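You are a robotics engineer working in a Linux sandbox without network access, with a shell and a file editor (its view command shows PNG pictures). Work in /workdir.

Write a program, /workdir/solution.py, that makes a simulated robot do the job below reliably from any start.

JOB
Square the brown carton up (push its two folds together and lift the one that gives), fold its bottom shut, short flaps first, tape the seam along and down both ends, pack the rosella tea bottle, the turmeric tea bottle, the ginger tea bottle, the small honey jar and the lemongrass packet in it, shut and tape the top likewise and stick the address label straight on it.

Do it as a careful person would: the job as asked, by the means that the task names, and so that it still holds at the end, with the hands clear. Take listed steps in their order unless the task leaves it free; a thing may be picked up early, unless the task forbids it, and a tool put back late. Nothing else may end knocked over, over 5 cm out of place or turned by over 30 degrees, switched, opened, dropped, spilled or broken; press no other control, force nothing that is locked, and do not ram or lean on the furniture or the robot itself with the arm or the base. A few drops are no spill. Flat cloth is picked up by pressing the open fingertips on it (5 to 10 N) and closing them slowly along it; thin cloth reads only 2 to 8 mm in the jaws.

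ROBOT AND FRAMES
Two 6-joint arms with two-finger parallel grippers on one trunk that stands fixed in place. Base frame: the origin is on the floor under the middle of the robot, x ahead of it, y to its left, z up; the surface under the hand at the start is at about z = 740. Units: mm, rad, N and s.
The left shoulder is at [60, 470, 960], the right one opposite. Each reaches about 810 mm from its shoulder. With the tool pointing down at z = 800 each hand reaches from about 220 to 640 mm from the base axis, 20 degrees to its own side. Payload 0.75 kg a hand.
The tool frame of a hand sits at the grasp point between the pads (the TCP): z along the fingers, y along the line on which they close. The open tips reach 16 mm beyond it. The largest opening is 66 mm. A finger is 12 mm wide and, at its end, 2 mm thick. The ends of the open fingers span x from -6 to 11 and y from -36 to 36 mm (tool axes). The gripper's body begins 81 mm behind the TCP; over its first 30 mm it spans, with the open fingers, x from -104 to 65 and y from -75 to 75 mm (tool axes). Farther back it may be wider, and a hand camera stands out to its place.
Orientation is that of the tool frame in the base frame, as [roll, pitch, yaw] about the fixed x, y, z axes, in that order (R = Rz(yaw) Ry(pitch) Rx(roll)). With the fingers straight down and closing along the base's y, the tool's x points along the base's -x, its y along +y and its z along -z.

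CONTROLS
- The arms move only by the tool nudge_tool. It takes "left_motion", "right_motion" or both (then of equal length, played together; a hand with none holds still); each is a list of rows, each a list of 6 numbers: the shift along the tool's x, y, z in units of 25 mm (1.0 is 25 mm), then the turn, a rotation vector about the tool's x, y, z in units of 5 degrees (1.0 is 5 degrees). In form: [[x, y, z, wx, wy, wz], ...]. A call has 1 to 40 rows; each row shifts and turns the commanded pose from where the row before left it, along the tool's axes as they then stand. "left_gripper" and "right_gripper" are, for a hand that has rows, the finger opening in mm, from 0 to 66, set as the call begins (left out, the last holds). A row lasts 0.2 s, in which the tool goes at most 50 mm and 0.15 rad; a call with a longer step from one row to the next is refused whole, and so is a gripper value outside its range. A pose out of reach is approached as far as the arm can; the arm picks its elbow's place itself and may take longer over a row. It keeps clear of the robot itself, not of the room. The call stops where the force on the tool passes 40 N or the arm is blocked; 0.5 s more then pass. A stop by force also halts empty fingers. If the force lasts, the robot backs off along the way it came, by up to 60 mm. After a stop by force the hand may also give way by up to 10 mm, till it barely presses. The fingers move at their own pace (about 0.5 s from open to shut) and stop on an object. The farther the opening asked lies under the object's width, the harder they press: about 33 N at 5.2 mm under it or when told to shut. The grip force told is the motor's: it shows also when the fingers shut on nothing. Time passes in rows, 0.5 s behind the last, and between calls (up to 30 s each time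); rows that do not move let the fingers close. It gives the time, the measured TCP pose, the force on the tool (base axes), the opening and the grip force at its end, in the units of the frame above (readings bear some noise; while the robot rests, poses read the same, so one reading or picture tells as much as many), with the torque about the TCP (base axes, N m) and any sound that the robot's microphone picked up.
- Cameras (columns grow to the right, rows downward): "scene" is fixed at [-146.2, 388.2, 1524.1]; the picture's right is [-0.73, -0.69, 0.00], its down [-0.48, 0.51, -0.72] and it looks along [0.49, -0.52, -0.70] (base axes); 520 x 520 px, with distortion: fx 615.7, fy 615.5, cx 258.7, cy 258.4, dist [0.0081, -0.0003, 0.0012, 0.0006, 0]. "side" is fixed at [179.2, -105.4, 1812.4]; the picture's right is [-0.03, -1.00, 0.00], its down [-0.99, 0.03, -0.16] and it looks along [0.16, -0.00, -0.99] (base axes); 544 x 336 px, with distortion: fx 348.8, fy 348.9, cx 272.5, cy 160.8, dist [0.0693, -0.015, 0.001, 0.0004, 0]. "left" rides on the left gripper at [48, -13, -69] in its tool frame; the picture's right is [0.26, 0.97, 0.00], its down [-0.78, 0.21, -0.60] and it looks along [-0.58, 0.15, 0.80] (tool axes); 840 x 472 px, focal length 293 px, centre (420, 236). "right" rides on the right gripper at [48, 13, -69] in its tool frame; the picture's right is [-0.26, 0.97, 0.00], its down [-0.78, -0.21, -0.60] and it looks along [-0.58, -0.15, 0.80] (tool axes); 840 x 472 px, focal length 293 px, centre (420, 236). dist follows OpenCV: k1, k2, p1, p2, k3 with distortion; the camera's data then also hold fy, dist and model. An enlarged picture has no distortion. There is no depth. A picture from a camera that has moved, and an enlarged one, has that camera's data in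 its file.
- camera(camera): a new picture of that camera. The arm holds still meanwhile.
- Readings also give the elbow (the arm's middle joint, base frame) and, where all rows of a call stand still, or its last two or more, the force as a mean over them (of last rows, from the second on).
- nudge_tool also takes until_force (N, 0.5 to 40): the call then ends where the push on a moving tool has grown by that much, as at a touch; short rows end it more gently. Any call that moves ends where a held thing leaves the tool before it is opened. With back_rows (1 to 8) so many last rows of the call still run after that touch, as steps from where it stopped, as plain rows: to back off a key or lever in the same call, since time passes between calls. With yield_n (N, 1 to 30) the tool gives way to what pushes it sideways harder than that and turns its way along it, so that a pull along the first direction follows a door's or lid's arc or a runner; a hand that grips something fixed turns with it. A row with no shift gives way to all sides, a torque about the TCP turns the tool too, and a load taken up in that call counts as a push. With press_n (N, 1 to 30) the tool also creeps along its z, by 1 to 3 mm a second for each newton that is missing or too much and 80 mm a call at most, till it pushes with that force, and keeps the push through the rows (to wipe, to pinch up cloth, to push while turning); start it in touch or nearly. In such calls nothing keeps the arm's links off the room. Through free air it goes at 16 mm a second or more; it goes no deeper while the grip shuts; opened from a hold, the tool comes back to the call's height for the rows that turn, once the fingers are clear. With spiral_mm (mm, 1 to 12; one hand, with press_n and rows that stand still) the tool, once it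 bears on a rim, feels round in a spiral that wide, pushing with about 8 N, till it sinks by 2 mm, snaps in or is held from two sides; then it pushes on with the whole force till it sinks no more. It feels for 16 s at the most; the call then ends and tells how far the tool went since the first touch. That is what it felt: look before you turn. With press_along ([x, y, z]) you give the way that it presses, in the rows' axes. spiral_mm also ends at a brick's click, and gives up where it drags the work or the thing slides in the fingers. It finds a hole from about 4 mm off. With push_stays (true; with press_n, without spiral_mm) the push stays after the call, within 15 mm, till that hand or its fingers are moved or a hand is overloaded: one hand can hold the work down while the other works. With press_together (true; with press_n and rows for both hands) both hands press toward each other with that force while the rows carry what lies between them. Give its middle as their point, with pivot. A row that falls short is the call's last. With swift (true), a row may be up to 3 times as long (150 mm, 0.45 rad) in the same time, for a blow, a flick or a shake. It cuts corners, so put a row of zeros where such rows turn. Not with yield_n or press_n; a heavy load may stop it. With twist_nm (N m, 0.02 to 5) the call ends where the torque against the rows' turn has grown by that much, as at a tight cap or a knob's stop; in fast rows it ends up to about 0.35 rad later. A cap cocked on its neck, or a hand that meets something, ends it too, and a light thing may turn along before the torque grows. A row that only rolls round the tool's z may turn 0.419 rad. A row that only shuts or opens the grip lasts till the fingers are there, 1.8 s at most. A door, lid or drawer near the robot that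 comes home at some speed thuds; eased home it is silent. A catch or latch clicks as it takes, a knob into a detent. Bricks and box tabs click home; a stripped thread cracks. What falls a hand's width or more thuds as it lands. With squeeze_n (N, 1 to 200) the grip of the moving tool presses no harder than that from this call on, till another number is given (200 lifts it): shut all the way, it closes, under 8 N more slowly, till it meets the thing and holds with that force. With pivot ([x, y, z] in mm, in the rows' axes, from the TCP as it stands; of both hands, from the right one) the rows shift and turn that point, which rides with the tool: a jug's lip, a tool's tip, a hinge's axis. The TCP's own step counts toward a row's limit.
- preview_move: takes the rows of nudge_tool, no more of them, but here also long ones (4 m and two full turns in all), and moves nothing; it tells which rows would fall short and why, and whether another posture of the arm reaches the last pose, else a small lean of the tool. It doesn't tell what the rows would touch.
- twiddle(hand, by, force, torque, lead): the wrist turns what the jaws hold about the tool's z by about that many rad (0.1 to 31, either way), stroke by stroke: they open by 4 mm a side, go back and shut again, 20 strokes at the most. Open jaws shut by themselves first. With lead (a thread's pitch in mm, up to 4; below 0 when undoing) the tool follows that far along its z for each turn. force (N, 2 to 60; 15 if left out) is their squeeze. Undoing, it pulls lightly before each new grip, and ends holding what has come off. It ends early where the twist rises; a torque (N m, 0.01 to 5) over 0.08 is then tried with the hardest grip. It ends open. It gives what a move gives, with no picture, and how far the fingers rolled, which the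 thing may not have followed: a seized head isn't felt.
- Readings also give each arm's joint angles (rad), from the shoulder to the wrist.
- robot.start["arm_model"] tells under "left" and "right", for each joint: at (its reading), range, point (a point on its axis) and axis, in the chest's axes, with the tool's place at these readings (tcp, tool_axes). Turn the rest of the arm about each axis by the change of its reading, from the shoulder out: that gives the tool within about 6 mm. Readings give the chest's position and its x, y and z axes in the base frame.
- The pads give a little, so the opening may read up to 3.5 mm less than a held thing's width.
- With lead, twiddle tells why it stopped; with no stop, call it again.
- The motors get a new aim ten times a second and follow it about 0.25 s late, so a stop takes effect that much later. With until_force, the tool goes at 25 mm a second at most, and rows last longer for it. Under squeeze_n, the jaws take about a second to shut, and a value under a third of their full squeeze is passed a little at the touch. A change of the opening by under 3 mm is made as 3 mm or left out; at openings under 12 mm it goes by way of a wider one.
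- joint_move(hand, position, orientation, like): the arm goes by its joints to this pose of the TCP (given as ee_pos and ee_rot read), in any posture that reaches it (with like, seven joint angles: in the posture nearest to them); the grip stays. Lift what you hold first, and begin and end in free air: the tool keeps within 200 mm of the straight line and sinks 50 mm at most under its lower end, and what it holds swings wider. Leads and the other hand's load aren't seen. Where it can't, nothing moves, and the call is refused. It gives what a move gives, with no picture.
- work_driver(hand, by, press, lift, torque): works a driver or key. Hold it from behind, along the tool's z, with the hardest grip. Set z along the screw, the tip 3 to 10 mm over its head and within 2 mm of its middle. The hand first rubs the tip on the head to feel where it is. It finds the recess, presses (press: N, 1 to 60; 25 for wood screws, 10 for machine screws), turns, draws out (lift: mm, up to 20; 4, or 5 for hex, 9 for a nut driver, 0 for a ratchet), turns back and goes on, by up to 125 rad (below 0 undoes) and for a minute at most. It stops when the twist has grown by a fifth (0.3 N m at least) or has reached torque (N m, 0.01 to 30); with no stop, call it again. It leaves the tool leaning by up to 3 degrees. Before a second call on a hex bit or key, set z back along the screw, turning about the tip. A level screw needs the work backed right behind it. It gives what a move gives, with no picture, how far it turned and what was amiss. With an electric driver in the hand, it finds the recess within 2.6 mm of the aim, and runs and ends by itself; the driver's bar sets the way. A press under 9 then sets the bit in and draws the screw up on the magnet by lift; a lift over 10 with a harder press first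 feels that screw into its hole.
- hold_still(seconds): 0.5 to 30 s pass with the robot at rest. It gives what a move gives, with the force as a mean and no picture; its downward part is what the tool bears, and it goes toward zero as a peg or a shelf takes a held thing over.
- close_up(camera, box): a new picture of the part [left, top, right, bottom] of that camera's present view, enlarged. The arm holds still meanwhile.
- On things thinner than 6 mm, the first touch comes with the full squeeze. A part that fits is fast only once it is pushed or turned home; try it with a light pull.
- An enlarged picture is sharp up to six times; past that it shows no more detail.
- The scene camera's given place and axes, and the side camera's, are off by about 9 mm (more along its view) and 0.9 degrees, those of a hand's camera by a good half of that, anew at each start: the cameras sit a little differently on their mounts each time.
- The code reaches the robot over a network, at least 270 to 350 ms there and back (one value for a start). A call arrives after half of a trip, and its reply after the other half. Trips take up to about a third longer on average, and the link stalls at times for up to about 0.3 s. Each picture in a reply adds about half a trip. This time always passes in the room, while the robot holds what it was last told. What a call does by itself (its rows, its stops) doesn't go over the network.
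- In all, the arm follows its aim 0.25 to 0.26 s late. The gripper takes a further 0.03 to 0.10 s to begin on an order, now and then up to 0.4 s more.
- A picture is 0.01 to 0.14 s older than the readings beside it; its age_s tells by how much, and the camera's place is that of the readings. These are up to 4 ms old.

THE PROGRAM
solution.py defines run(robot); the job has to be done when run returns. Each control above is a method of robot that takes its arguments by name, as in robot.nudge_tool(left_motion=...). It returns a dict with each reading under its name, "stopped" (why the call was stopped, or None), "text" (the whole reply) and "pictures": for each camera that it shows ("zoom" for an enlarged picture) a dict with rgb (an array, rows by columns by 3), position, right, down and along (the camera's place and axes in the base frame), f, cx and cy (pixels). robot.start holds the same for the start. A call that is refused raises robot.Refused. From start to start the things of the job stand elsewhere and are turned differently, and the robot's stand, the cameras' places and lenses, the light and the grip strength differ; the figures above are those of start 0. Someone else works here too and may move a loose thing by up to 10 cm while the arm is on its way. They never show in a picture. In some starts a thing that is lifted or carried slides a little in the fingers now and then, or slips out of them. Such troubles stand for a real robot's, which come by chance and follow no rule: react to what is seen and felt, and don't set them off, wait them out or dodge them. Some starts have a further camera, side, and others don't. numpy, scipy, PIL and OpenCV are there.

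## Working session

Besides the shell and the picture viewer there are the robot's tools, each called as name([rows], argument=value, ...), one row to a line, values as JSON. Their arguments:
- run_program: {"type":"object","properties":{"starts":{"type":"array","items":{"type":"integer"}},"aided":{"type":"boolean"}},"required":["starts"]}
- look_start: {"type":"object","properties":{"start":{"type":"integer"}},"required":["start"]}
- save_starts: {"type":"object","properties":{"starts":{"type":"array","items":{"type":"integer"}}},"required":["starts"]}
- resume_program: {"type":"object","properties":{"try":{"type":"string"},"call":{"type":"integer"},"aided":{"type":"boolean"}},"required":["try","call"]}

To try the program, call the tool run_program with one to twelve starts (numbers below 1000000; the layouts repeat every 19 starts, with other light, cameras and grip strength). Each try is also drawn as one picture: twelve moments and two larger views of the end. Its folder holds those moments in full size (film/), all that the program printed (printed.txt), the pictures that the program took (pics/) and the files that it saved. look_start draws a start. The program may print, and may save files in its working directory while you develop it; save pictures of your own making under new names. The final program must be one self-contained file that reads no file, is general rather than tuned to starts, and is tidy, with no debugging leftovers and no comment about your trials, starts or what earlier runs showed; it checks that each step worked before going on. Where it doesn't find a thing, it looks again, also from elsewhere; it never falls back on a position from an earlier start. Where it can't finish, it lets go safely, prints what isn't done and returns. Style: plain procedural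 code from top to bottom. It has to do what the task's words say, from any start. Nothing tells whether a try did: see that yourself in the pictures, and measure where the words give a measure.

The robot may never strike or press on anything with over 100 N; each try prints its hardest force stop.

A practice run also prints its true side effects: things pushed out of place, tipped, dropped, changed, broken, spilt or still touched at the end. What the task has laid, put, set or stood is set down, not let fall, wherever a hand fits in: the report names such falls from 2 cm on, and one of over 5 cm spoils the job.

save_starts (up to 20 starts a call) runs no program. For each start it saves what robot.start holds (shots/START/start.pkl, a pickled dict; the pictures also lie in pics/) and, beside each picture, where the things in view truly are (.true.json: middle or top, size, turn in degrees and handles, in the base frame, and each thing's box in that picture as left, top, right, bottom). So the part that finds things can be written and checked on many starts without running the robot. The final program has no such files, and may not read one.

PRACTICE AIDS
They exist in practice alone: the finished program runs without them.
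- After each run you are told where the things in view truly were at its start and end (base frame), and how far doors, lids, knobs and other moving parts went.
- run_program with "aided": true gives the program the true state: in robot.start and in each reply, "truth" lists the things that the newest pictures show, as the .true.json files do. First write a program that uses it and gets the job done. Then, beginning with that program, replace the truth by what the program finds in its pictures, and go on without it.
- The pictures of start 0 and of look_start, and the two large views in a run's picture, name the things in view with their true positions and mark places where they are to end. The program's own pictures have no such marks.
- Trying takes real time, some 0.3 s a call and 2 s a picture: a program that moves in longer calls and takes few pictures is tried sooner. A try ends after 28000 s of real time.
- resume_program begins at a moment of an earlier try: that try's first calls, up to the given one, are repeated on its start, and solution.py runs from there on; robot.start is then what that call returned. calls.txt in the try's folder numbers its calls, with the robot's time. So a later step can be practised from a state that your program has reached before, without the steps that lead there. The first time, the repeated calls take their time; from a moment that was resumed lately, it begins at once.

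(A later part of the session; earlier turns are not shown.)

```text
truly, parts that move: brown carton left bottom flap turns from 90 (shut) to 0 (open) degrees: 0 at the start, 0 to 161.6 on the way, 89.7 at the end; brown carton front bottom flap turns from 90 (shut) to 0 (open) degrees: 0 at the start, -1.3 to 90.4 on the way, 90 at the end; brown carton left wall turns from 90 (shut) to 0 (open) degrees: 2 at the start, 2 to 135 on the way, 87.4 at the end; brown carton back bottom flap turns from 90 (shut) to 0 (open) degrees: 0 at the start, -9.1 to 90.5 on the way, 90 at the end; brown carton left top flap turns from 90 (shut) to 0 (open) degrees: 0 at the start, 0 to 165.4 on the way, 94.4 at the end; brown carton back wall turns from 90 (shut) to 0 (open) degrees: 178 at the start, 45 to 178 on the way, 92.6 at the end; brown carton front top flap turns from 90 (shut) to 0 (open) degrees: 0 at the start, -68.8 to 90.4 on the way, 90.2 at the end; brown carton right bottom flap turns from 90 (shut) to 0 (open) degrees: -0 at the start, -0 to 164.9 on the way, 89.7 at the end
Looking again, because the tape gun is not where it was.
The carton is packed, taped and labelled.

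start 103: the program ran to its end; ended at 2245 s after 1186 calls; force stops 0; side effects: none; picture: runs/093_start103/film.png
truly, at the start (base frame, mm): brown carton middle [390.0, -200.0, 742.0], turned -82.0 degrees; rosella tea bottle middle [256.0, 172.0, 795.0], turned -148.0 degrees; brown carton inside top [331.0, -208.0, 818.0], turned -82.0 degrees; turmeric tea bottle middle [232.0, 18.0, 795.0], turned -83.0 degrees; ginger tea bottle middle [348.0, 131.0, 795.0], turned -97.0 degrees; small honey jar middle [332.0, 15.0, 772.0], turned 35.0 degrees; lemongrass packet middle [525.0, 151.0, 770.0], turned -73.0 degrees; address label middle [458.0, 25.0, 815.0], turned -98.0 degrees; label feeder middle [484.0, 21.0, 777.0], turned -98.0 degrees; brown carton left bottom flap middle [286.0, -179.0, 748.0], turned to 0.0 degrees (shut 90.0, open 0.0); brown carton front bottom flap middle [287.0, -214.0, 742.0], turned to 0.0 degrees (shut 90.0, open 0.0); brown carton left wall middle [385.0, -165.0, 748.0], turned to 2.0 degrees (shut 90.0, open 0.0); brown carton left top flap middle [484.0, -151.0, 748.0], turned to 0.0 degrees (shut 90.0, open 0.0); brown carton back bottom flap middle [308.0, -363.0, 751.0], turned to 0.0 degrees (shut 90.0, open 0.0); brown carton back wall middle [411.0, -348.0, 751.0], turned to 178.0 degrees (shut 90.0, open 0.0); brown carton front top flap middle [493.0, -185.0, 742.0], turned to 0.0 degrees (shut 90.0, open 0.0)
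truly, at the end (base frame, mm): brown carton middle [310.0, -236.0, 807.0], turned 157.0 degrees; rosella tea bottle middle [324.0, -167.0, 799.0], turned -160.0 degrees; brown carton inside top [339.0, -165.0, 748.0], turned 157.0 degrees; turmeric tea bottle middle [329.0, -216.0, 799.0], turned 71.0 degrees; ginger tea bottle middle [343.0, -111.0, 799.0], turned -77.0 degrees; small honey jar middle [370.0, -149.0, 778.0], turned 112.0 degrees; lemongrass packet middle [289.0, -112.0, 777.0], turned -112.0 degrees; address label middle [320.0, -196.0, 875.0], turned -112.0 degrees; brown carton front top flap middle [324.0, -201.0, 873.0], turned to 90.2 degrees (shut 90.0, open 0.0); brown carton left top flap middle [404.0, -194.0, 866.0], turned to 95.2 degrees (shut 90.0, open 0.0); blue tape gun middle [460.0, -570.0, 769.0], turned 23.0 degrees; brown carton left wall middle [440.0, -207.0, 807.0], turned to 87.4 degrees (shut 90.0, open 0.0); brown carton back top flap middle [348.0, -127.0, 873.0], turned to 90.2 degrees (shut 90.0, open 0.0); brown carton right top flap middle [269.0, -134.0, 869.0], turned to 89.9 degrees (shut 90.0, open 0.0); brown carton front bottom flap middle [324.0, -201.0, 742.0], turned to 90.0 degrees (shut 90.0, open 0.0); brown carton left bottom flap middle [404.0, -194.0, 745.0], turned to 89.7 degrees (shut 90.0, open 0.0)
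truly, parts that move: brown carton left bottom flap turns from 90 (shut) to 0 (open) degrees: 0 at the start, 0 to 161.5 on the way, 89.7 at the end; brown carton front bottom flap turns from 90 (shut) to 0 (open) degrees: 0 at the start, -10.3 to 90.4 on the way, 90 at the end; brown carton left wall turns from 90 (shut) to 0 (open) degrees: 2 at the start, 2 to 135 on the way, 87.4 at the end; brown carton left top flap turns from 90 (shut) to 0 (open) degrees: 0 at the start, 0 to 165.2 on the way, 95.2 at the end; brown carton back bottom flap turns from 90 (shut) to 0 (open) degrees: 0 at the start, -10.9 to 90.5 on the way, 90 at the end; brown carton back wall turns from 90 (shut) to 0 (open) degrees: 178 at the start, 45 to 178 on the way, 92.6 at the end; brown carton front top flap turns from 90 (shut) to 0 (open) degrees: 0 at the start, -69.5 to 90.4 on the way, 90.2 at the end; brown carton back top flap turns from 90 (shut) to 0 (open) degrees: 0 at the start, -74.9 to 90.3 on the way, 90.2 at the end
Looking again, because the jar is not where it was.
The carton is packed, taped and labelled.

start 104: the program ran to its end; ended at 2076 s after 1099 calls; force stops 0; side effects: none; picture: runs/093_start104/film.png
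truly, at the start (base frame, mm): brown carton middle [353.0, -207.0, 742.0], turned -97.0 degrees; rosella tea bottle middle [502.0, -72.0, 795.0], turned -80.0 degrees; brown carton inside top [294.0, -201.0, 818.0], turned -97.0 degrees; turmeric tea bottle middle [300.0, 29.0, 795.0], turned 178.0 degrees; ginger tea bottle middle [291.0, 120.0, 795.0], turned -78.0 degrees; small honey jar middle [371.0, -45.0, 772.0], turned 73.0 degrees; lemongrass packet middle [452.0, 163.0, 770.0], turned -138.0 degrees; address label middle [482.0, 34.0, 815.0], turned -85.0 degrees; label feeder middle [508.0, 37.0, 777.0], turned -85.0 degrees; brown carton left wall middle [357.0, -172.0, 748.0], turned to 2.0 degrees (shut 90.0, open 0.0); brown carton left bottom flap middle [258.0, -161.0, 748.0], turned to 0.0 degrees (shut 90.0, open 0.0); brown carton left top flap middle [456.0, -184.0, 748.0], turned to 0.0 degrees (shut 90.0, open 0.0); brown carton front bottom flap middle [250.0, -195.0, 742.0], turned to 0.0 degrees (shut 90.0, open 0.0); brown carton back wall middle [336.0, -356.0, 751.0], turned to 178.0 degrees (shut 90.0, open 0.0); brown carton front top flap middle [456.0, -219.0, 742.0], turned to 0.0 degrees (shut 90.0, open 0.0); brown carton back bottom flap middle [233.0, -344.0, 751.0], turned to 0.0 degrees (shut 90.0, open 0.0)
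truly, at the end (base frame, mm): brown carton middle [316.0, -235.0, 807.0], turned 157.0 degrees; rosella tea bottle middle [330.0, -163.0, 799.0], turned -140.0 degrees; brown carton inside top [346.0, -165.0, 748.0], turned 157.0 degrees; turmeric tea bottle middle [339.0, -215.0, 799.0], turned 16.0 degrees; ginger tea bottle middle [352.0, -109.0, 799.0], turned -82.0 degrees; small honey jar middle [375.0, -152.0, 778.0], turned 52.0 degrees; lemongrass packet middle [300.0, -120.0, 777.0], turned 67.0 degrees; address label middle [329.0, -194.0, 875.0], turned -113.0 degrees; brown carton front top flap middle [331.0, -200.0, 873.0], turned to 90.3 degrees (shut 90.0, open 0.0); brown carton left top flap middle [412.0, -194.0, 866.0], turned to 94.5 degrees (shut 90.0, open 0.0); blue tape gun middle [413.0, -570.0, 769.0], turned 17.0 degrees; brown carton left wall middle [447.0, -208.0, 807.0], turned to 88.4 degrees (shut 90.0, open 0.0); brown carton back top flap middle [358.0, -128.0, 873.0], turned to 90.3 degrees (shut 90.0, open 0.0); brown carton right top flap middle [277.0, -134.0, 869.0], turned to 90.0 degrees (shut 90.0, open 0.0); brown carton front bottom flap middle [331.0, -200.0, 742.0], turned to 90.0 degrees (shut 90.0, open 0.0); brown carton left bottom flap middle [412.0, -194.0, 745.0], turned to 89.7 degrees (shut 90.0, open 0.0)
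truly, parts that move: brown carton left wall turns from 90 (shut) to 0 (open) degrees: 2 at the start, 2 to 135 on the way, 88.4 at the end; brown carton left bottom flap turns from 90 (shut) to 0 (open) degrees: 0 at the start, 0 to 163.8 on the way, 89.7 at the end; brown carton left top flap turns from 90 (shut) to 0 (open) degrees: 0 at the start, 0 to 164.7 on the way, 94.5 at the end; brown carton front bottom flap turns from 90 (shut) to 0 (open) degrees: 0 at the start, -1.7 to 90.4 on the way, 90 at the end; brown carton back wall turns from 90 (shut) to 0 (open) degrees: 178 at the start, 45 to 178 on the way, 91.6 at the end; brown carton front top flap turns from 90 (shut) to 0 (open) degrees: 0 at the start, -70 to 90.5 on the way, 90.3 at the end; brown carton back bottom flap turns from 90 (shut) to 0 (open) degrees: 0 at the start, -9.7 to 90.5 on the way, 90 at the end; brown carton right wall turns from 90 (shut) to 0 (open) degrees: 2 at the start, 2 to 135 on the way, 88.4 at the end
The carton is packed, taped and labelled.

start 105: the program ran to its end; ended at 2251 s after 1158 calls; force stops 0; side effects: none; picture: runs/093_start105/film.png
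truly, at the start (base frame, mm): brown carton middle [462.0, -215.0, 742.0], turned -56.0 degrees; rosella tea bottle middle [312.0, -19.0, 795.0], turned -84.0 degrees; brown carton inside top [413.0, -249.0, 818.0], turned -56.0 degrees; turmeric tea bottle middle [407.0, -37.0, 795.0], turned -157.0 degrees; ginger tea bottle middle [385.0, 72.0, 795.0], turned 40.0 degrees; small honey jar middle [492.0, 216.0, 772.0], turned 95.0 degrees; lemongrass packet middle [443.0, 141.0, 770.0], turned -179.0 degrees; address label middle [589.0, 82.0, 815.0], turned -88.0 degrees; brown carton left bottom flap middle [360.0, -242.0, 748.0], turned to 0.0 degrees (shut 90.0, open 0.0); brown carton front bottom flap middle [377.0, -274.0, 742.0], turned to 0.0 degrees (shut 90.0, open 0.0); brown carton left wall middle [443.0, -186.0, 748.0], turned to 2.0 degrees (shut 90.0, open 0.0)
truly, at the end (base frame, mm): brown carton middle [337.0, -228.0, 807.0], turned 158.0 degrees; rosella tea bottle middle [370.0, -104.0, 799.0], turned -65.0 degrees; brown carton inside top [366.0, -157.0, 748.0], turned 158.0 degrees; turmeric tea bottle middle [351.0, -155.0, 799.0], turned 82.0 degrees; ginger tea bottle middle [354.0, -203.0, 799.0], turned -121.0 degrees; small honey jar middle [398.0, -142.0, 778.0], turned 35.0 degrees; lemongrass packet middle [318.0, -111.0, 777.0], turned -113.0 degrees; address label middle [351.0, -191.0, 875.0], turned -116.0 degrees; brown carton front top flap middle [351.0, -193.0, 873.0], turned to 90.4 degrees (shut 90.0, open 0.0); brown carton left top flap middle [432.0, -185.0, 866.0], turned to 95.1 degrees (shut 90.0, open 0.0); blue tape gun middle [495.0, -584.0, 769.0], turned 26.0 degrees; brown carton left wall middle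 [468.0, -198.0, 807.0], turned to 88.7 degrees (shut 90.0, open 0.0); brown carton back top flap middle [377.0, -120.0, 873.0], turned to 90.3 degrees (shut 90.0, open 0.0); brown carton right top flap middle [296.0, -128.0, 869.0], turned to 90.8 degrees (shut 90.0, open 0.0); brown carton front bottom flap middle [351.0, -193.0, 742.0], turned to 90.0 degrees (shut 90.0, open 0.0); brown carton left bottom flap middle [432.0, -185.0, 745.0], turned to 89.7 degrees (shut 90.0, open 0.0)
truly, parts that move: brown carton left bottom flap turns from 90 (shut) to 0 (open) degrees: 0 at the start, 0 to 166.3 on the way, 89.7 at the end; brown carton front bottom flap turns from 90 (shut) to 0 (open) degrees: 0 at the start, 0 to 90.5 on the way, 90 at the end; brown carton left wall turns from 90 (shut) to 0 (open) degrees: 2 at the start, 2 to 135 on the way, 88.7 at the end; brown carton back bottom flap turns from 90 (shut) to 0 (open) degrees: 0 at the start, -10 to 90.5 on the way, 90 at the end; brown carton back wall turns from 90 (shut) to 0 (open) degrees: 178 at the start, 45 to 178 on the way, 91.3 at the end; brown carton left top flap turns from 90 (shut) to 0 (open) degrees: 0 at the start, 0 to 166.5 on the way, 95.1 at the end; brown carton front top flap turns from 90 (shut) to 0 (open) degrees: 0 at the start, -68.7 to 90.6 on the way, 90.4 at the end; brown carton back top flap turns from 90 (shut) to 0 (open) degrees: 0 at the start, -74.3 to 90.4 on the way, 90.3 at the end
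The carton is packed, taped and labelled.

start 106: the program ran to its end; ended at 2196 s after 1116 calls; force stops 0; side effects: none; picture: runs/093_start106/film.png
truly, at the start (base frame, mm): brown carton middle [463.0, -240.0, 742.0], turned -108.0 degrees; rosella tea bottle middle [283.0, -103.0, 795.0], turned -120.0 degrees; brown carton inside top [406.0, -222.0, 818.0], turned -108.0 degrees; turmeric tea bottle middle [421.0, -24.0, 795.0], turned 72.0 degrees; ginger tea bottle middle [297.0, 210.0, 795.0], turned -166.0 degrees; small honey jar middle [354.0, 57.0, 772.0], turned 114.0 degrees; lemongrass packet middle [422.0, 155.0, 770.0], turned -35.0 degrees; address label middle [549.0, -21.0, 815.0], turned -100.0 degrees; label feeder middle [575.0, -26.0, 777.0], turned -100.0 degrees; brown carton left bottom flap middle [378.0, -177.0, 748.0], turned to 0.0 degrees (shut 90.0, open 0.0); brown carton front bottom flap middle [364.0, -209.0, 742.0], turned to 0.0 degrees (shut 90.0, open 0.0); brown carton back bottom flap middle [318.0, -352.0, 751.0], turned to 0.0 degrees (shut 90.0, open 0.0); brown carton left wall middle [473.0, -207.0, 748.0], turned to 2.0 degrees (shut 90.0, open 0.0); brown carton right bottom flap middle [312.0, -387.0, 744.0], turned to -0.0 degrees (shut 90.0, open 0.0); brown carton back wall middle [417.0, -383.0, 751.0], turned to 178.0 degrees (shut 90.0, open 0.0); brown carton right wall middle [407.0, -417.0, 744.0], turned to 2.0 degrees (shut 90.0, open 0.0)
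truly, at the end (base frame, mm): brown carton middle [311.0, -233.0, 807.0], turned 157.0 degrees; rosella tea bottle middle [345.0, -106.0, 799.0], turned -124.0 degrees; brown carton inside top [341.0, -163.0, 748.0], turned 157.0 degrees; turmeric tea bottle middle [325.0, -159.0, 799.0], turned 11.0 degrees; ginger tea bottle middle [329.0, -208.0, 799.0], turned 20.0 degrees; small honey jar middle [372.0, -145.0, 778.0], turned 41.0 degrees; lemongrass packet middle [293.0, -113.0, 777.0], turned 66.0 degrees; address label middle [326.0, -196.0, 875.0], turned -112.0 degrees; brown carton front top flap middle [326.0, -198.0, 873.0], turned to 90.3 degrees (shut 90.0, open 0.0); brown carton left top flap middle [406.0, -192.0, 865.0], turned to 96.5 degrees (shut 90.0, open 0.0); blue tape gun middle [444.0, -604.0, 769.0], turned 7.0 degrees; brown carton left wall middle [442.0, -206.0, 807.0], turned to 88.1 degrees (shut 90.0, open 0.0); brown carton back top flap middle [352.0, -125.0, 873.0], turned to 90.3 degrees (shut 90.0, open 0.0); brown carton right top flap middle [272.0, -132.0, 869.0], turned to 90.3 degrees (shut 90.0, open 0.0); brown carton front bottom flap middle [326.0, -198.0, 742.0], turned to 90.0 degrees (shut 90.0, open 0.0); brown carton left bottom flap middle [406.0, -192.0, 745.0], turned to 89.7 degrees (shut 90.0, open 0.0)
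truly, parts that move: brown carton left bottom flap turns from 90 (shut) to 0 (open) degrees: 0 at the start, 0 to 163.5 on the way, 89.7 at the end; brown carton front bottom flap turns from 90 (shut) to 0 (open) degrees: 0 at the start, 0 to 90.4 on the way, 90 at the end; brown carton back bottom flap turns from 90 (shut) to 0 (open) degrees: 0 at the start, -9.3 to 90.5 on the way, 90 at the end; brown carton left wall turns from 90 (shut) to 0 (open) degrees: 2 at the start, 2 to 135 on the way, 88.1 at the end; brown carton right bottom flap turns from 90 (shut) to 0 (open) degrees: -0 at the start, -0 to 166.9 on the way, 89.7 at the end; brown carton back wall turns from 90 (shut) to 0 (open) degrees: 178 at the start, 45 to 178 on the way, 91.9 at the end; brown carton right wall turns from 90 (shut) to 0 (open) degrees: 2 at the start, 2 to 135 on the way, 88.1 at the end; brown carton left top flap turns from 90 (shut) to 0 (open) degrees: 0 at the start, 0 to 168.1 on the way, 96.5 at the end
Looking again, because a move was stopped (stopped in row 7 (right hand): the held thing left the tool; the commanded pose is now the measured one).
Looking again, because a move was stopped (stopped in row 6 (right hand): the held thing left the tool; the commanded pose is now the measured one).
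The carton is packed, taped and labelled.

start 107: the program ran to its end; ended at 2324 s after 1214 calls; force stops 0; side effects: none; picture: runs/093_start107/film.png
truly, at the start (base frame, mm): brown carton middle [363.0, -114.0, 742.0], turned -78.0 degrees; rosella tea bottle middle [412.0, 148.0, 795.0], turned -67.0 degrees; brown carton inside top [305.0, -127.0, 818.0], turned -78.0 degrees; turmeric tea bottle middle [575.0, 13.0, 795.0], turned 101.0 degrees; ginger tea bottle middle [276.0, 135.0, 795.0], turned -28.0 degrees; small honey jar middle [363.0, 49.0, 772.0], turned -85.0 degrees; lemongrass packet middle [314.0, 230.0, 770.0], turned 60.0 degrees; address label middle [562.0, 145.0, 815.0], turned -99.0 degrees; brown carton left wall middle [356.0, -80.0, 748.0], turned to 2.0 degrees (shut 90.0, open 0.0); brown carton left bottom flap middle [258.0, -100.0, 748.0], turned to 0.0 degrees (shut 90.0, open 0.0); brown carton front bottom flap middle [262.0, -136.0, 742.0], turned to 0.0 degrees (shut 90.0, open 0.0); brown carton left top flap middle [454.0, -59.0, 748.0], turned to 0.0 degrees (shut 90.0, open 0.0); brown carton front top flap middle [465.0, -93.0, 742.0], turned to 0.0 degrees (shut 90.0, open 0.0); brown carton back wall middle [394.0, -261.0, 751.0], turned to 178.0 degrees (shut 90.0, open 0.0); brown carton back bottom flap middle [292.0, -282.0, 751.0], turned to 0.0 degrees (shut 90.0, open 0.0); brown carton back top flap middle [496.0, -240.0, 751.0], turned to 0.0 degrees (shut 90.0, open 0.0)
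truly, at the end (base frame, mm): brown carton middle [316.0, -232.0, 807.0], turned 157.0 degrees; rosella tea bottle middle [336.0, -215.0, 799.0], turned 129.0 degrees; brown carton inside top [346.0, -161.0, 748.0], turned 157.0 degrees; turmeric tea bottle middle [346.0, -110.0, 799.0], turned 116.0 degrees; ginger tea bottle middle [328.0, -169.0, 799.0], turned -61.0 degrees; small honey jar middle [377.0, -149.0, 778.0], turned 114.0 degrees; lemongrass packet middle [298.0, -112.0, 777.0], turned -112.0 degrees; address label middle [329.0, -194.0, 875.0], turned -114.0 degrees; brown carton front top flap middle [331.0, -197.0, 873.0], turned to 90.2 degrees (shut 90.0, open 0.0); brown carton left top flap middle [411.0, -190.0, 867.0], turned to 93.8 degrees (shut 90.0, open 0.0); blue tape gun middle [504.0, -495.0, 769.0], turned 20.0 degrees; brown carton left wall middle [446.0, -204.0, 807.0], turned to 87.4 degrees (shut 90.0, open 0.0); brown carton back top flap middle [356.0, -123.0, 873.0], turned to 90.2 degrees (shut 90.0, open 0.0); brown carton right top flap middle [276.0, -129.0, 869.0], turned to 89.9 degrees (shut 90.0, open 0.0); brown carton front bottom flap middle [331.0, -197.0, 742.0], turned to 90.0 degrees (shut 90.0, open 0.0); brown carton left bottom flap middle [411.0, -190.0, 745.0], turned to 89.7 degrees (shut 90.0, open 0.0)
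truly, parts that move: brown carton left wall turns from 90 (shut) to 0 (open) degrees: 2 at the start, 2 to 135 on the way, 87.4 at the end; brown carton left bottom flap turns from 90 (shut) to 0 (open) degrees: 0 at the start, 0 to 165.4 on the way, 89.7 at the end; brown carton front bottom flap turns from 90 (shut) to 0 (open) degrees: 0 at the start, -12.3 to 90.4 on the way, 90 at the end; brown carton left top flap turns from 90 (shut) to 0 (open) degrees: 0 at the start, 0 to 165.8 on the way, 93.8 at the end; brown carton front top flap turns from 90 (shut) to 0 (open) degrees: 0 at the start, -66.7 to 90.4 on the way, 90.2 at the end; brown carton back wall turns from 90 (shut) to 0 (open) degrees: 178 at the start, 45 to 178 on the way, 92.6 at the end; brown carton back bottom flap turns from 90 (shut) to 0 (open) degrees: 0 at the start, -14.3 to 90.5 on the way, 90 at the end; brown carton back top flap turns from 90 (shut) to 0 (open) degrees: 0 at the start, -76.5 to 90.4 on the way, 90.2 at the end
Looking again, because a flap does not give.
Looking again, because a move was stopped (stopped in row 1 (left hand): the held thing left the tool; the commanded pose is now the measured one).
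Looking again, because a move was stopped (stopped in row 4 (left hand): the held thing left the tool; the commanded pose is now the measured one).
The carton is packed, taped and labelled.

start 108: the program ran to its end; ended at 2290 s after 1191 calls; force stops 0; side effects: none; picture: runs/093_start108/film.png
truly, at the start (base frame, mm): brown carton middle [526.0, -246.0, 742.0], turned -121.0 degrees; rosella tea bottle middle [434.0, 206.0, 795.0], turned -180.0 degrees; brown carton inside top [475.0, -215.0, 818.0], turned -121.0 degrees; turmeric tea bottle middle [452.0, 20.0, 795.0], turned -173.0 degrees; ginger tea bottle middle [348.0, 103.0, 795.0], turned 110.0 degrees; small honey jar middle [415.0, -47.0, 772.0], turned 83.0 degrees; lemongrass packet middle [330.0, 238.0, 770.0], turned -62.0 degrees; address label middle [558.0, 80.0, 815.0], turned -66.0 degrees; label feeder middle [581.0, 91.0, 777.0], turned -66.0 degrees; brown carton left bottom flap middle [458.0, -164.0, 748.0], turned to 0.0 degrees (shut 90.0, open 0.0); brown carton back bottom flap middle [359.0, -320.0, 751.0], turned to 0.0 degrees (shut 90.0, open 0.0); brown carton front bottom flap middle [437.0, -192.0, 742.0], turned to 0.0 degrees (shut 90.0, open 0.0); brown carton right bottom flap middle [344.0, -352.0, 744.0], turned to -0.0 degrees (shut 90.0, open 0.0); brown carton back wall middle [448.0, -374.0, 751.0], turned to 178.0 degrees (shut 90.0, open 0.0); brown carton left wall middle [544.0, -216.0, 748.0], turned to 2.0 degrees (shut 90.0, open 0.0)
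truly, at the end (base frame, mm): brown carton middle [340.0, -228.0, 807.0], turned 158.0 degrees; rosella tea bottle middle [352.0, -153.0, 800.0], turned 161.0 degrees; brown carton inside top [368.0, -157.0, 748.0], turned 158.0 degrees; turmeric tea bottle middle [373.0, -106.0, 799.0], turned -151.0 degrees; ginger tea bottle middle [362.0, -203.0, 799.0], turned -47.0 degrees; small honey jar middle [397.0, -145.0, 778.0], turned 115.0 degrees; lemongrass packet middle [319.0, -112.0, 777.0], turned -114.0 degrees; address label middle [356.0, -190.0, 875.0], turned -110.0 degrees; brown carton front top flap middle [354.0, -193.0, 873.0], turned to 90.3 degrees (shut 90.0, open 0.0); brown carton left top flap middle [435.0, -184.0, 866.0], turned to 94.0 degrees (shut 90.0, open 0.0); brown carton right top flap middle [299.0, -128.0, 869.0], turned to 90.0 degrees (shut 90.0, open 0.0); brown carton back top flap middle [379.0, -120.0, 873.0], turned to 90.3 degrees (shut 90.0, open 0.0); brown carton left wall middle [471.0, -197.0, 807.0], turned to 88.5 degrees (shut 90.0, open 0.0); brown carton front bottom flap middle [354.0, -193.0, 742.0], turned to 90.0 degrees (shut 90.0, open 0.0); blue tape gun middle [536.0, -629.0, 769.0], turned 18.0 degrees; brown carton left bottom flap middle [435.0, -184.0, 745.0], turned to 89.7 degrees (shut 90.0, open 0.0)
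truly, parts that move: brown carton left bottom flap turns from 90 (shut) to 0 (open) degrees: 0 at the start, 0 to 167.6 on the way, 89.7 at the end; brown carton back bottom flap turns from 90 (shut) to 0 (open) degrees: 0 at the start, -9.4 to 90.5 on the way, 90 at the end; brown carton front bottom flap turns from 90 (shut) to 0 (open) degrees: 0 at the start, 0 to 90.5 on the way, 90 at the end; brown carton right bottom flap turns from 90 (shut) to 0 (open) degrees: -0 at the start, -0 to 167.2 on the way, 89.7 at the end; brown carton back wall turns from 90 (shut) to 0 (open) degrees: 178 at the start, 45 to 178 on the way, 91.5 at the end; brown carton left wall turns from 90 (shut) to 0 (open) degrees: 2 at the start, 2 to 135 on the way, 88.5 at the end; brown carton right wall turns from 90 (shut) to 0 (open) degrees: 2 at the start, 2 to 135 on the way, 88.5 at the end; brown carton back top flap turns from 90 (shut) to 0 (open) degrees: 0 at the start, -73.1 to 90.4 on the way, 90.3 at the end
The carton is packed, taped and labelled.

start 109: the program ran to its end; ended at 728 s after 371 calls; force stops 0; side effects: none; picture: runs/093_start109/film.png
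truly, at the start (base frame, mm): brown carton middle [363.0, -75.0, 742.0], turned -90.0 degrees; rosella tea bottle middle [421.0, 278.0, 795.0], turned 113.0 degrees; brown carton inside top [303.0, -75.0, 818.0], turned -90.0 degrees; turmeric tea bottle middle [247.0, 180.0, 795.0], turned -92.0 degrees; ginger tea bottle middle [251.0, 255.0, 795.0], turned -106.0 degrees; small honey jar middle [316.0, 140.0, 772.0], turned 88.0 degrees; lemongrass packet middle [334.0, 259.0, 770.0], turned 87.0 degrees; address label middle [478.0, 175.0, 815.0], turned -90.0 degrees; brown carton left bottom flap middle [263.0, -40.0, 748.0], turned to 0.0 degrees (shut 90.0, open 0.0); brown carton front bottom flap middle [259.0, -75.0, 742.0], turned to 0.0 degrees (shut 90.0, open 0.0); brown carton left wall middle [363.0, -40.0, 748.0], turned to 2.0 degrees (shut 90.0, open 0.0); brown carton back bottom flap middle [259.0, -225.0, 751.0], turned to 0.0 degrees (shut 90.0, open 0.0); brown carton left top flap middle [463.0, -40.0, 748.0], turned to 0.0 degrees (shut 90.0, open 0.0); brown carton back wall middle [363.0, -225.0, 751.0], turned to 178.0 degrees (shut 90.0, open 0.0); brown carton front top flap middle [467.0, -75.0, 742.0], turned to 0.0 degrees (shut 90.0, open 0.0); brown carton right bottom flap middle [263.0, -260.0, 744.0], turned to -0.0 degrees (shut 90.0, open 0.0)
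truly, at the end (base frame, mm): brown carton middle [327.0, -223.0, 881.0], turned -25.0 degrees; rosella tea bottle middle [421.0, 278.0, 795.0], turned 113.0 degrees; brown carton inside top [360.0, -153.0, 941.0], turned -25.0 degrees; turmeric tea bottle middle [247.0, 180.0, 795.0], turned -92.0 degrees; ginger tea bottle middle [251.0, 255.0, 795.0], turned -106.0 degrees; small honey jar middle [362.0, 151.0, 772.0], turned 87.0 degrees; lemongrass packet middle [334.0, 259.0, 770.0], turned 87.0 degrees; address label middle [478.0, 175.0, 815.0], turned -90.0 degrees; brown carton front bottom flap middle [340.0, -195.0, 971.0], turned to 51.9 degrees (shut 90.0, open 0.0); brown carton right bottom flap middle [430.0, -184.0, 938.0], turned to 97.3 degrees (shut 90.0, open 0.0); brown carton right wall middle [464.0, -201.0, 881.0], turned to 87.4 degrees (shut 90.0, open 0.0); brown carton back bottom flap middle [385.0, -113.0, 971.0], turned to 52.0 degrees (shut 90.0, open 0.0); brown carton left bottom flap middle [295.0, -125.0, 940.0], turned to 95.0 degrees (shut 90.0, open 0.0); blue tape gun middle [558.0, -495.0, 767.0], turned 169.0 degrees; label feeder middle [504.0, 175.0, 777.0], turned -90.0 degrees; brown carton front top flap middle [328.0, -222.0, 778.0], turned to 0.7 degrees (shut 90.0, open 0.0)
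truly, parts that move: brown carton left bottom flap turns from 90 (shut) to 0 (open) degrees: 0 at the start, 0 to 161.6 on the way, 95 at the end; brown carton front bottom flap turns from 90 (shut) to 0 (open) degrees: 0 at the start, -2.1 to 90.4 on the way, 51.9 at the end; brown carton left wall turns from 90 (shut) to 0 (open) degrees: 2 at the start, 2 to 135 on the way, 87.4 at the end; brown carton back bottom flap turns from 90 (shut) to 0 (open) degrees: 0 at the start, -7.8 to 90.5 on the way, 52 at the end; brown carton left top flap turns from 90 (shut) to 0 (open) degrees: 0 at the start, 0 to 0 on the way, 0 at the end; brown carton back wall turns from 90 (shut) to 0 (open) degrees: 178 at the start, 45 to 178 on the way, 92.6 at the end; brown carton front top flap turns from 90 (shut) to 0 (open) degrees: 0 at the start, 0 to 1.4 on the way, 0.7 at the end; brown carton right bottom flap turns from 90 (shut) to 0 (open) degrees: -0 at the start, -0 to 167 on the way, 97.3 at the end
Looking again, because a move was stopped (stopped in row 6 (right hand): the held thing left the tool; the commanded pose is now the measured one).
Stopped because the tape gun cannot be seen. Not done: taping the bottom, turning it over, packing, folding the top, taping the top, sticking the label on.

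start 110: the program ran to its end; ended at 2197 s after 1159 calls; force stops 0; side effects: none; picture: runs/093_start110/film.png
truly, at the start (base frame, mm): brown carton middle [330.0, -158.0, 742.0], turned -72.0 degrees; rosella tea bottle middle [213.0, 267.0, 795.0], turned -152.0 degrees; brown carton inside top [273.0, -176.0, 818.0], turned -72.0 degrees; turmeric tea bottle middle [267.0, 160.0, 795.0], turned -93.0 degrees; ginger tea bottle middle [346.0, 287.0, 795.0], turned -87.0 degrees; small honey jar middle [223.0, 55.0, 772.0], turned -60.0 degrees; lemongrass packet middle [336.0, 165.0, 770.0], turned 77.0 degrees; address label middle [446.0, 137.0, 815.0], turned -89.0 degrees; brown carton left wall middle [319.0, -125.0, 748.0], turned to 2.0 degrees (shut 90.0, open 0.0); brown carton left top flap middle [414.0, -94.0, 748.0], turned to 0.0 degrees (shut 90.0, open 0.0); brown carton left bottom flap middle [224.0, -155.0, 748.0], turned to 0.0 degrees (shut 90.0, open 0.0); brown carton front top flap middle [429.0, -126.0, 742.0], turned to 0.0 degrees (shut 90.0, open 0.0); brown carton front bottom flap middle [231.0, -190.0, 742.0], turned to 0.0 degrees (shut 90.0, open 0.0); brown carton back wall middle [376.0, -300.0, 751.0], turned to 178.0 degrees (shut 90.0, open 0.0); brown carton back top flap middle [475.0, -268.0, 751.0], turned to 0.0 degrees (shut 90.0, open 0.0); brown carton back bottom flap middle [277.0, -333.0, 751.0], turned to 0.0 degrees (shut 90.0, open 0.0)
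truly, at the end (base frame, mm): brown carton middle [313.0, -229.0, 807.0], turned 157.0 degrees; rosella tea bottle middle [349.0, -105.0, 799.0], turned -134.0 degrees; brown carton inside top [343.0, -158.0, 748.0], turned 157.0 degrees; turmeric tea bottle middle [332.0, -208.0, 799.0], turned 74.0 degrees; ginger tea bottle middle [326.0, -160.0, 799.0], turned 150.0 degrees; small honey jar middle [374.0, -143.0, 778.0], turned -6.0 degrees; lemongrass packet middle [296.0, -114.0, 777.0], turned 66.0 degrees; address label middle [323.0, -191.0, 875.0], turned -114.0 degrees; blue tape gun middle [412.0, -470.0, 769.0], turned 9.0 degrees; brown carton front top flap middle [328.0, -194.0, 873.0], turned to 90.4 degrees (shut 90.0, open 0.0); brown carton left top flap middle [409.0, -187.0, 865.0], turned to 95.8 degrees (shut 90.0, open 0.0); brown carton left wall middle [444.0, -201.0, 807.0], turned to 88.4 degrees (shut 90.0, open 0.0); brown carton back top flap middle [355.0, -121.0, 873.0], turned to 90.3 degrees (shut 90.0, open 0.0); brown carton right top flap middle [274.0, -128.0, 869.0], turned to 90.6 degrees (shut 90.0, open 0.0); label feeder middle [472.0, 137.0, 777.0], turned -89.0 degrees; brown carton front bottom flap middle [328.0, -194.0, 742.0], turned to 90.0 degrees (shut 90.0, open 0.0)
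truly, parts that move: brown carton left wall turns from 90 (shut) to 0 (open) degrees: 2 at the start, 2 to 135 on the way, 88.4 at the end; brown carton left top flap turns from 90 (shut) to 0 (open) degrees: 0 at the start, 0 to 166.6 on the way, 95.8 at the end; brown carton left bottom flap turns from 90 (shut) to 0 (open) degrees: 0 at the start, 0 to 156.4 on the way, 89.7 at the end; brown carton front top flap turns from 90 (shut) to 0 (open) degrees: 0 at the start, -70.1 to 90.5 on the way, 90.4 at the end; brown carton front bottom flap turns from 90 (shut) to 0 (open) degrees: 0 at the start, 0 to 90.4 on the way, 90 at the end; brown carton back wall turns from 90 (shut) to 0 (open) degrees: 178 at the start, 45 to 178 on the way, 91.6 at the end; brown carton back top flap turns from 90 (shut) to 0 (open) degrees: 0 at the start, -76.7 to 90.4 on the way, 90.3 at the end; brown carton back bottom flap turns from 90 (shut) to 0 (open) degrees: 0 at the start, -11.2 to 90.4 on the way, 90 at the end
Looking again, because a move was stopped (stopped in row 10 (left hand): the held thing left the tool; the commanded pose is now the measured one).
The carton is packed, taped and labelled.

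start 111: the program ran to its end; ended at 2147 s after 1099 calls; force stops 1, the hardest at 48 N; side effects: none; picture: runs/093_start111/film.png
truly, at the start (base frame, mm): brown carton middle [379.0, -233.0, 742.0], turned -87.0 degrees; rosella tea bottle middle [364.0, 205.0, 795.0], turned -175.0 degrees; brown carton inside top [320.0, -237.0, 818.0], turned -87.0 degrees; turmeric tea bottle middle [313.0, 38.0, 795.0], turned -179.0 degrees; ginger tea bottle middle [467.0, 121.0, 795.0], turned 148.0 degrees; small honey jar middle [272.0, 233.0, 772.0], turned 99.0 degrees; lemongrass packet middle [268.0, 146.0, 770.0], turned 6.0 degrees; address label middle [525.0, -35.0, 815.0], turned -81.0 degrees; brown carton left bottom flap middle [277.0, -204.0, 748.0], turned to 0.0 degrees (shut 90.0, open 0.0); brown carton left wall middle [377.0, -198.0, 748.0], turned to 2.0 degrees (shut 90.0, open 0.0); brown carton front bottom flap middle [275.0, -239.0, 742.0], turned to 0.0 degrees (shut 90.0, open 0.0); label feeder middle [551.0, -31.0, 777.0], turned -81.0 degrees; brown carton left top flap middle [477.0, -193.0, 748.0], turned to 0.0 degrees (shut 90.0, open 0.0); brown carton back bottom flap middle [284.0, -389.0, 751.0], turned to 0.0 degrees (shut 90.0, open 0.0); brown carton front top flap middle [483.0, -227.0, 742.0], turned to 0.0 degrees (shut 90.0, open 0.0); brown carton back wall middle [387.0, -383.0, 751.0], turned to 178.0 degrees (shut 90.0, open 0.0)
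truly, at the end (base frame, mm): brown carton middle [312.0, -233.0, 807.0], turned 157.0 degrees; rosella tea bottle middle [334.0, -204.0, 799.0], turned 21.0 degrees; brown carton inside top [343.0, -163.0, 748.0], turned 157.0 degrees; turmeric tea bottle middle [346.0, -109.0, 799.0], turned -163.0 degrees; ginger tea bottle middle [328.0, -155.0, 799.0], turned -149.0 degrees; small honey jar middle [374.0, -148.0, 778.0], turned 142.0 degrees; lemongrass packet middle [294.0, -113.0, 777.0], turned 65.0 degrees; address label middle [326.0, -190.0, 875.0], turned -112.0 degrees; brown carton front top flap middle [327.0, -198.0, 873.0], turned to 90.3 degrees (shut 90.0, open 0.0); brown carton left top flap middle [408.0, -192.0, 866.0], turned to 94.5 degrees (shut 90.0, open 0.0); blue tape gun middle [453.0, -593.0, 769.0], turned 33.0 degrees; brown carton left wall middle [443.0, -206.0, 807.0], turned to 88.3 degrees (shut 90.0, open 0.0); brown carton back top flap middle [354.0, -125.0, 873.0], turned to 90.3 degrees (shut 90.0, open 0.0); brown carton right top flap middle [273.0, -131.0, 869.0], turned to 90.0 degrees (shut 90.0, open 0.0); brown carton front bottom flap middle [327.0, -198.0, 742.0], turned to 90.0 degrees (shut 90.0, open 0.0); brown carton left bottom flap middle [408.0, -192.0, 745.0], turned to 89.7 degrees (shut 90.0, open 0.0)
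truly, parts that move: brown carton left bottom flap turns from 90 (shut) to 0 (open) degrees: 0 at the start, 0 to 164.6 on the way, 89.7 at the end; brown carton left wall turns from 90 (shut) to 0 (open) degrees: 2 at the start, 2 to 135 on the way, 88.3 at the end; brown carton front bottom flap turns from 90 (shut) to 0 (open) degrees: 0 at the start, -1.6 to 90.4 on the way, 90 at the end; brown carton left top flap turns from 90 (shut) to 0 (open) degrees: 0 at the start, 0 to 167.1 on the way, 94.5 at the end; brown carton back bottom flap turns from 90 (shut) to 0 (open) degrees: 0 at the start, -9.5 to 90.5 on the way, 90 at the end; brown carton front top flap turns from 90 (shut) to 0 (open) degrees: 0 at the start, -71.5 to 90.5 on the way, 90.3 at the end; brown carton back wall turns from 90 (shut) to 0 (open) degrees: 178 at the start, 45 to 178 on the way, 91.7 at the end; brown carton right wall turns from 90 (shut) to 0 (open) degrees: 2 at the start, 2 to 135 on the way, 88.3 at the end
The carton is packed, taped and labelled.
```

```bash
cd /workdir; cp solution.py dev/bak93/solution_final.py; ls runs/093_start109/ runs/093_start109/film; ls runs/093_start109/pics | tail -30; tail -45 runs/093_start109/calls.txt | cut -c1-150
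```

```text
runs/093_start109/:
calls.txt
film
film.png
pics
printed.txt
solution.py

runs/093_start109/film:
00_0s.png
01_34s.png
02_73s.png
03_109s.png
04_140s.png
05_168s.png
06_238s.png
07_296s.png
08_374s.png
09_471s.png
10_616s.png
11_728s.png
348_right.json
348_right.png
351_right.json
351_right.png
352_zoom.json
352_zoom.png
353_zoom.json
353_zoom.png
360_right.json
360_right.png
367_zoom.json
367_zoom.png
368_zoom.json
368_zoom.png
369_right.json
369_right.png
392_right.json
392_right.png
393_zoom.json
393_zoom.png
394_zoom.json
394_zoom.png
397_left.json
397_left.png
402_right.json
402_right.png
406_left.json
406_left.png
409_right.json
409_right.png
327 647.4 s camera
328 649.5 s joint_move
329 651.3 s joint_move
330 652.8 s joint_move
331 654.0 s nudge_tool
332 655.4 s nudge_tool
333 657.0 s nudge_tool
334 659.1 s nudge_tool
335 660.5 s nudge_tool
336 662.9 s nudge_tool
337 669.7 s nudge_tool
338 674.5 s nudge_tool
339 675.9 s nudge_tool
340 678.2 s nudge_tool
341 679.8 s joint_move
342 681.8 s joint_move
343 683.2 s joint_move
344 684.9 s nudge_tool
345 687.1 s nudge_tool
346 688.7 s nudge_tool
347 690.3 s joint_move
348 690.6 s camera
349 691.1 s close_up
350 691.6 s close_up
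351 694.3 s joint_move
352 695.9 s joint_move
353 696.2 s camera
354 698.9 s joint_move
355 700.5 s joint_move
356 702.2 s joint_move
357 703.7 s joint_move
358 704.0 s camera
359 706.6 s joint_move
360 708.2 s joint_move
361 710.5 s joint_move
362 710.8 s camera
363 714.1 s joint_move
364 715.7 s joint_move
365 716.0 s camera
366 718.6 s nudge_tool
367 720.8 s nudge_tool
368 722.1 s joint_move
369 723.7 s nudge_tool
370 726.0 s nudge_tool
371 727.6 s joint_move
```

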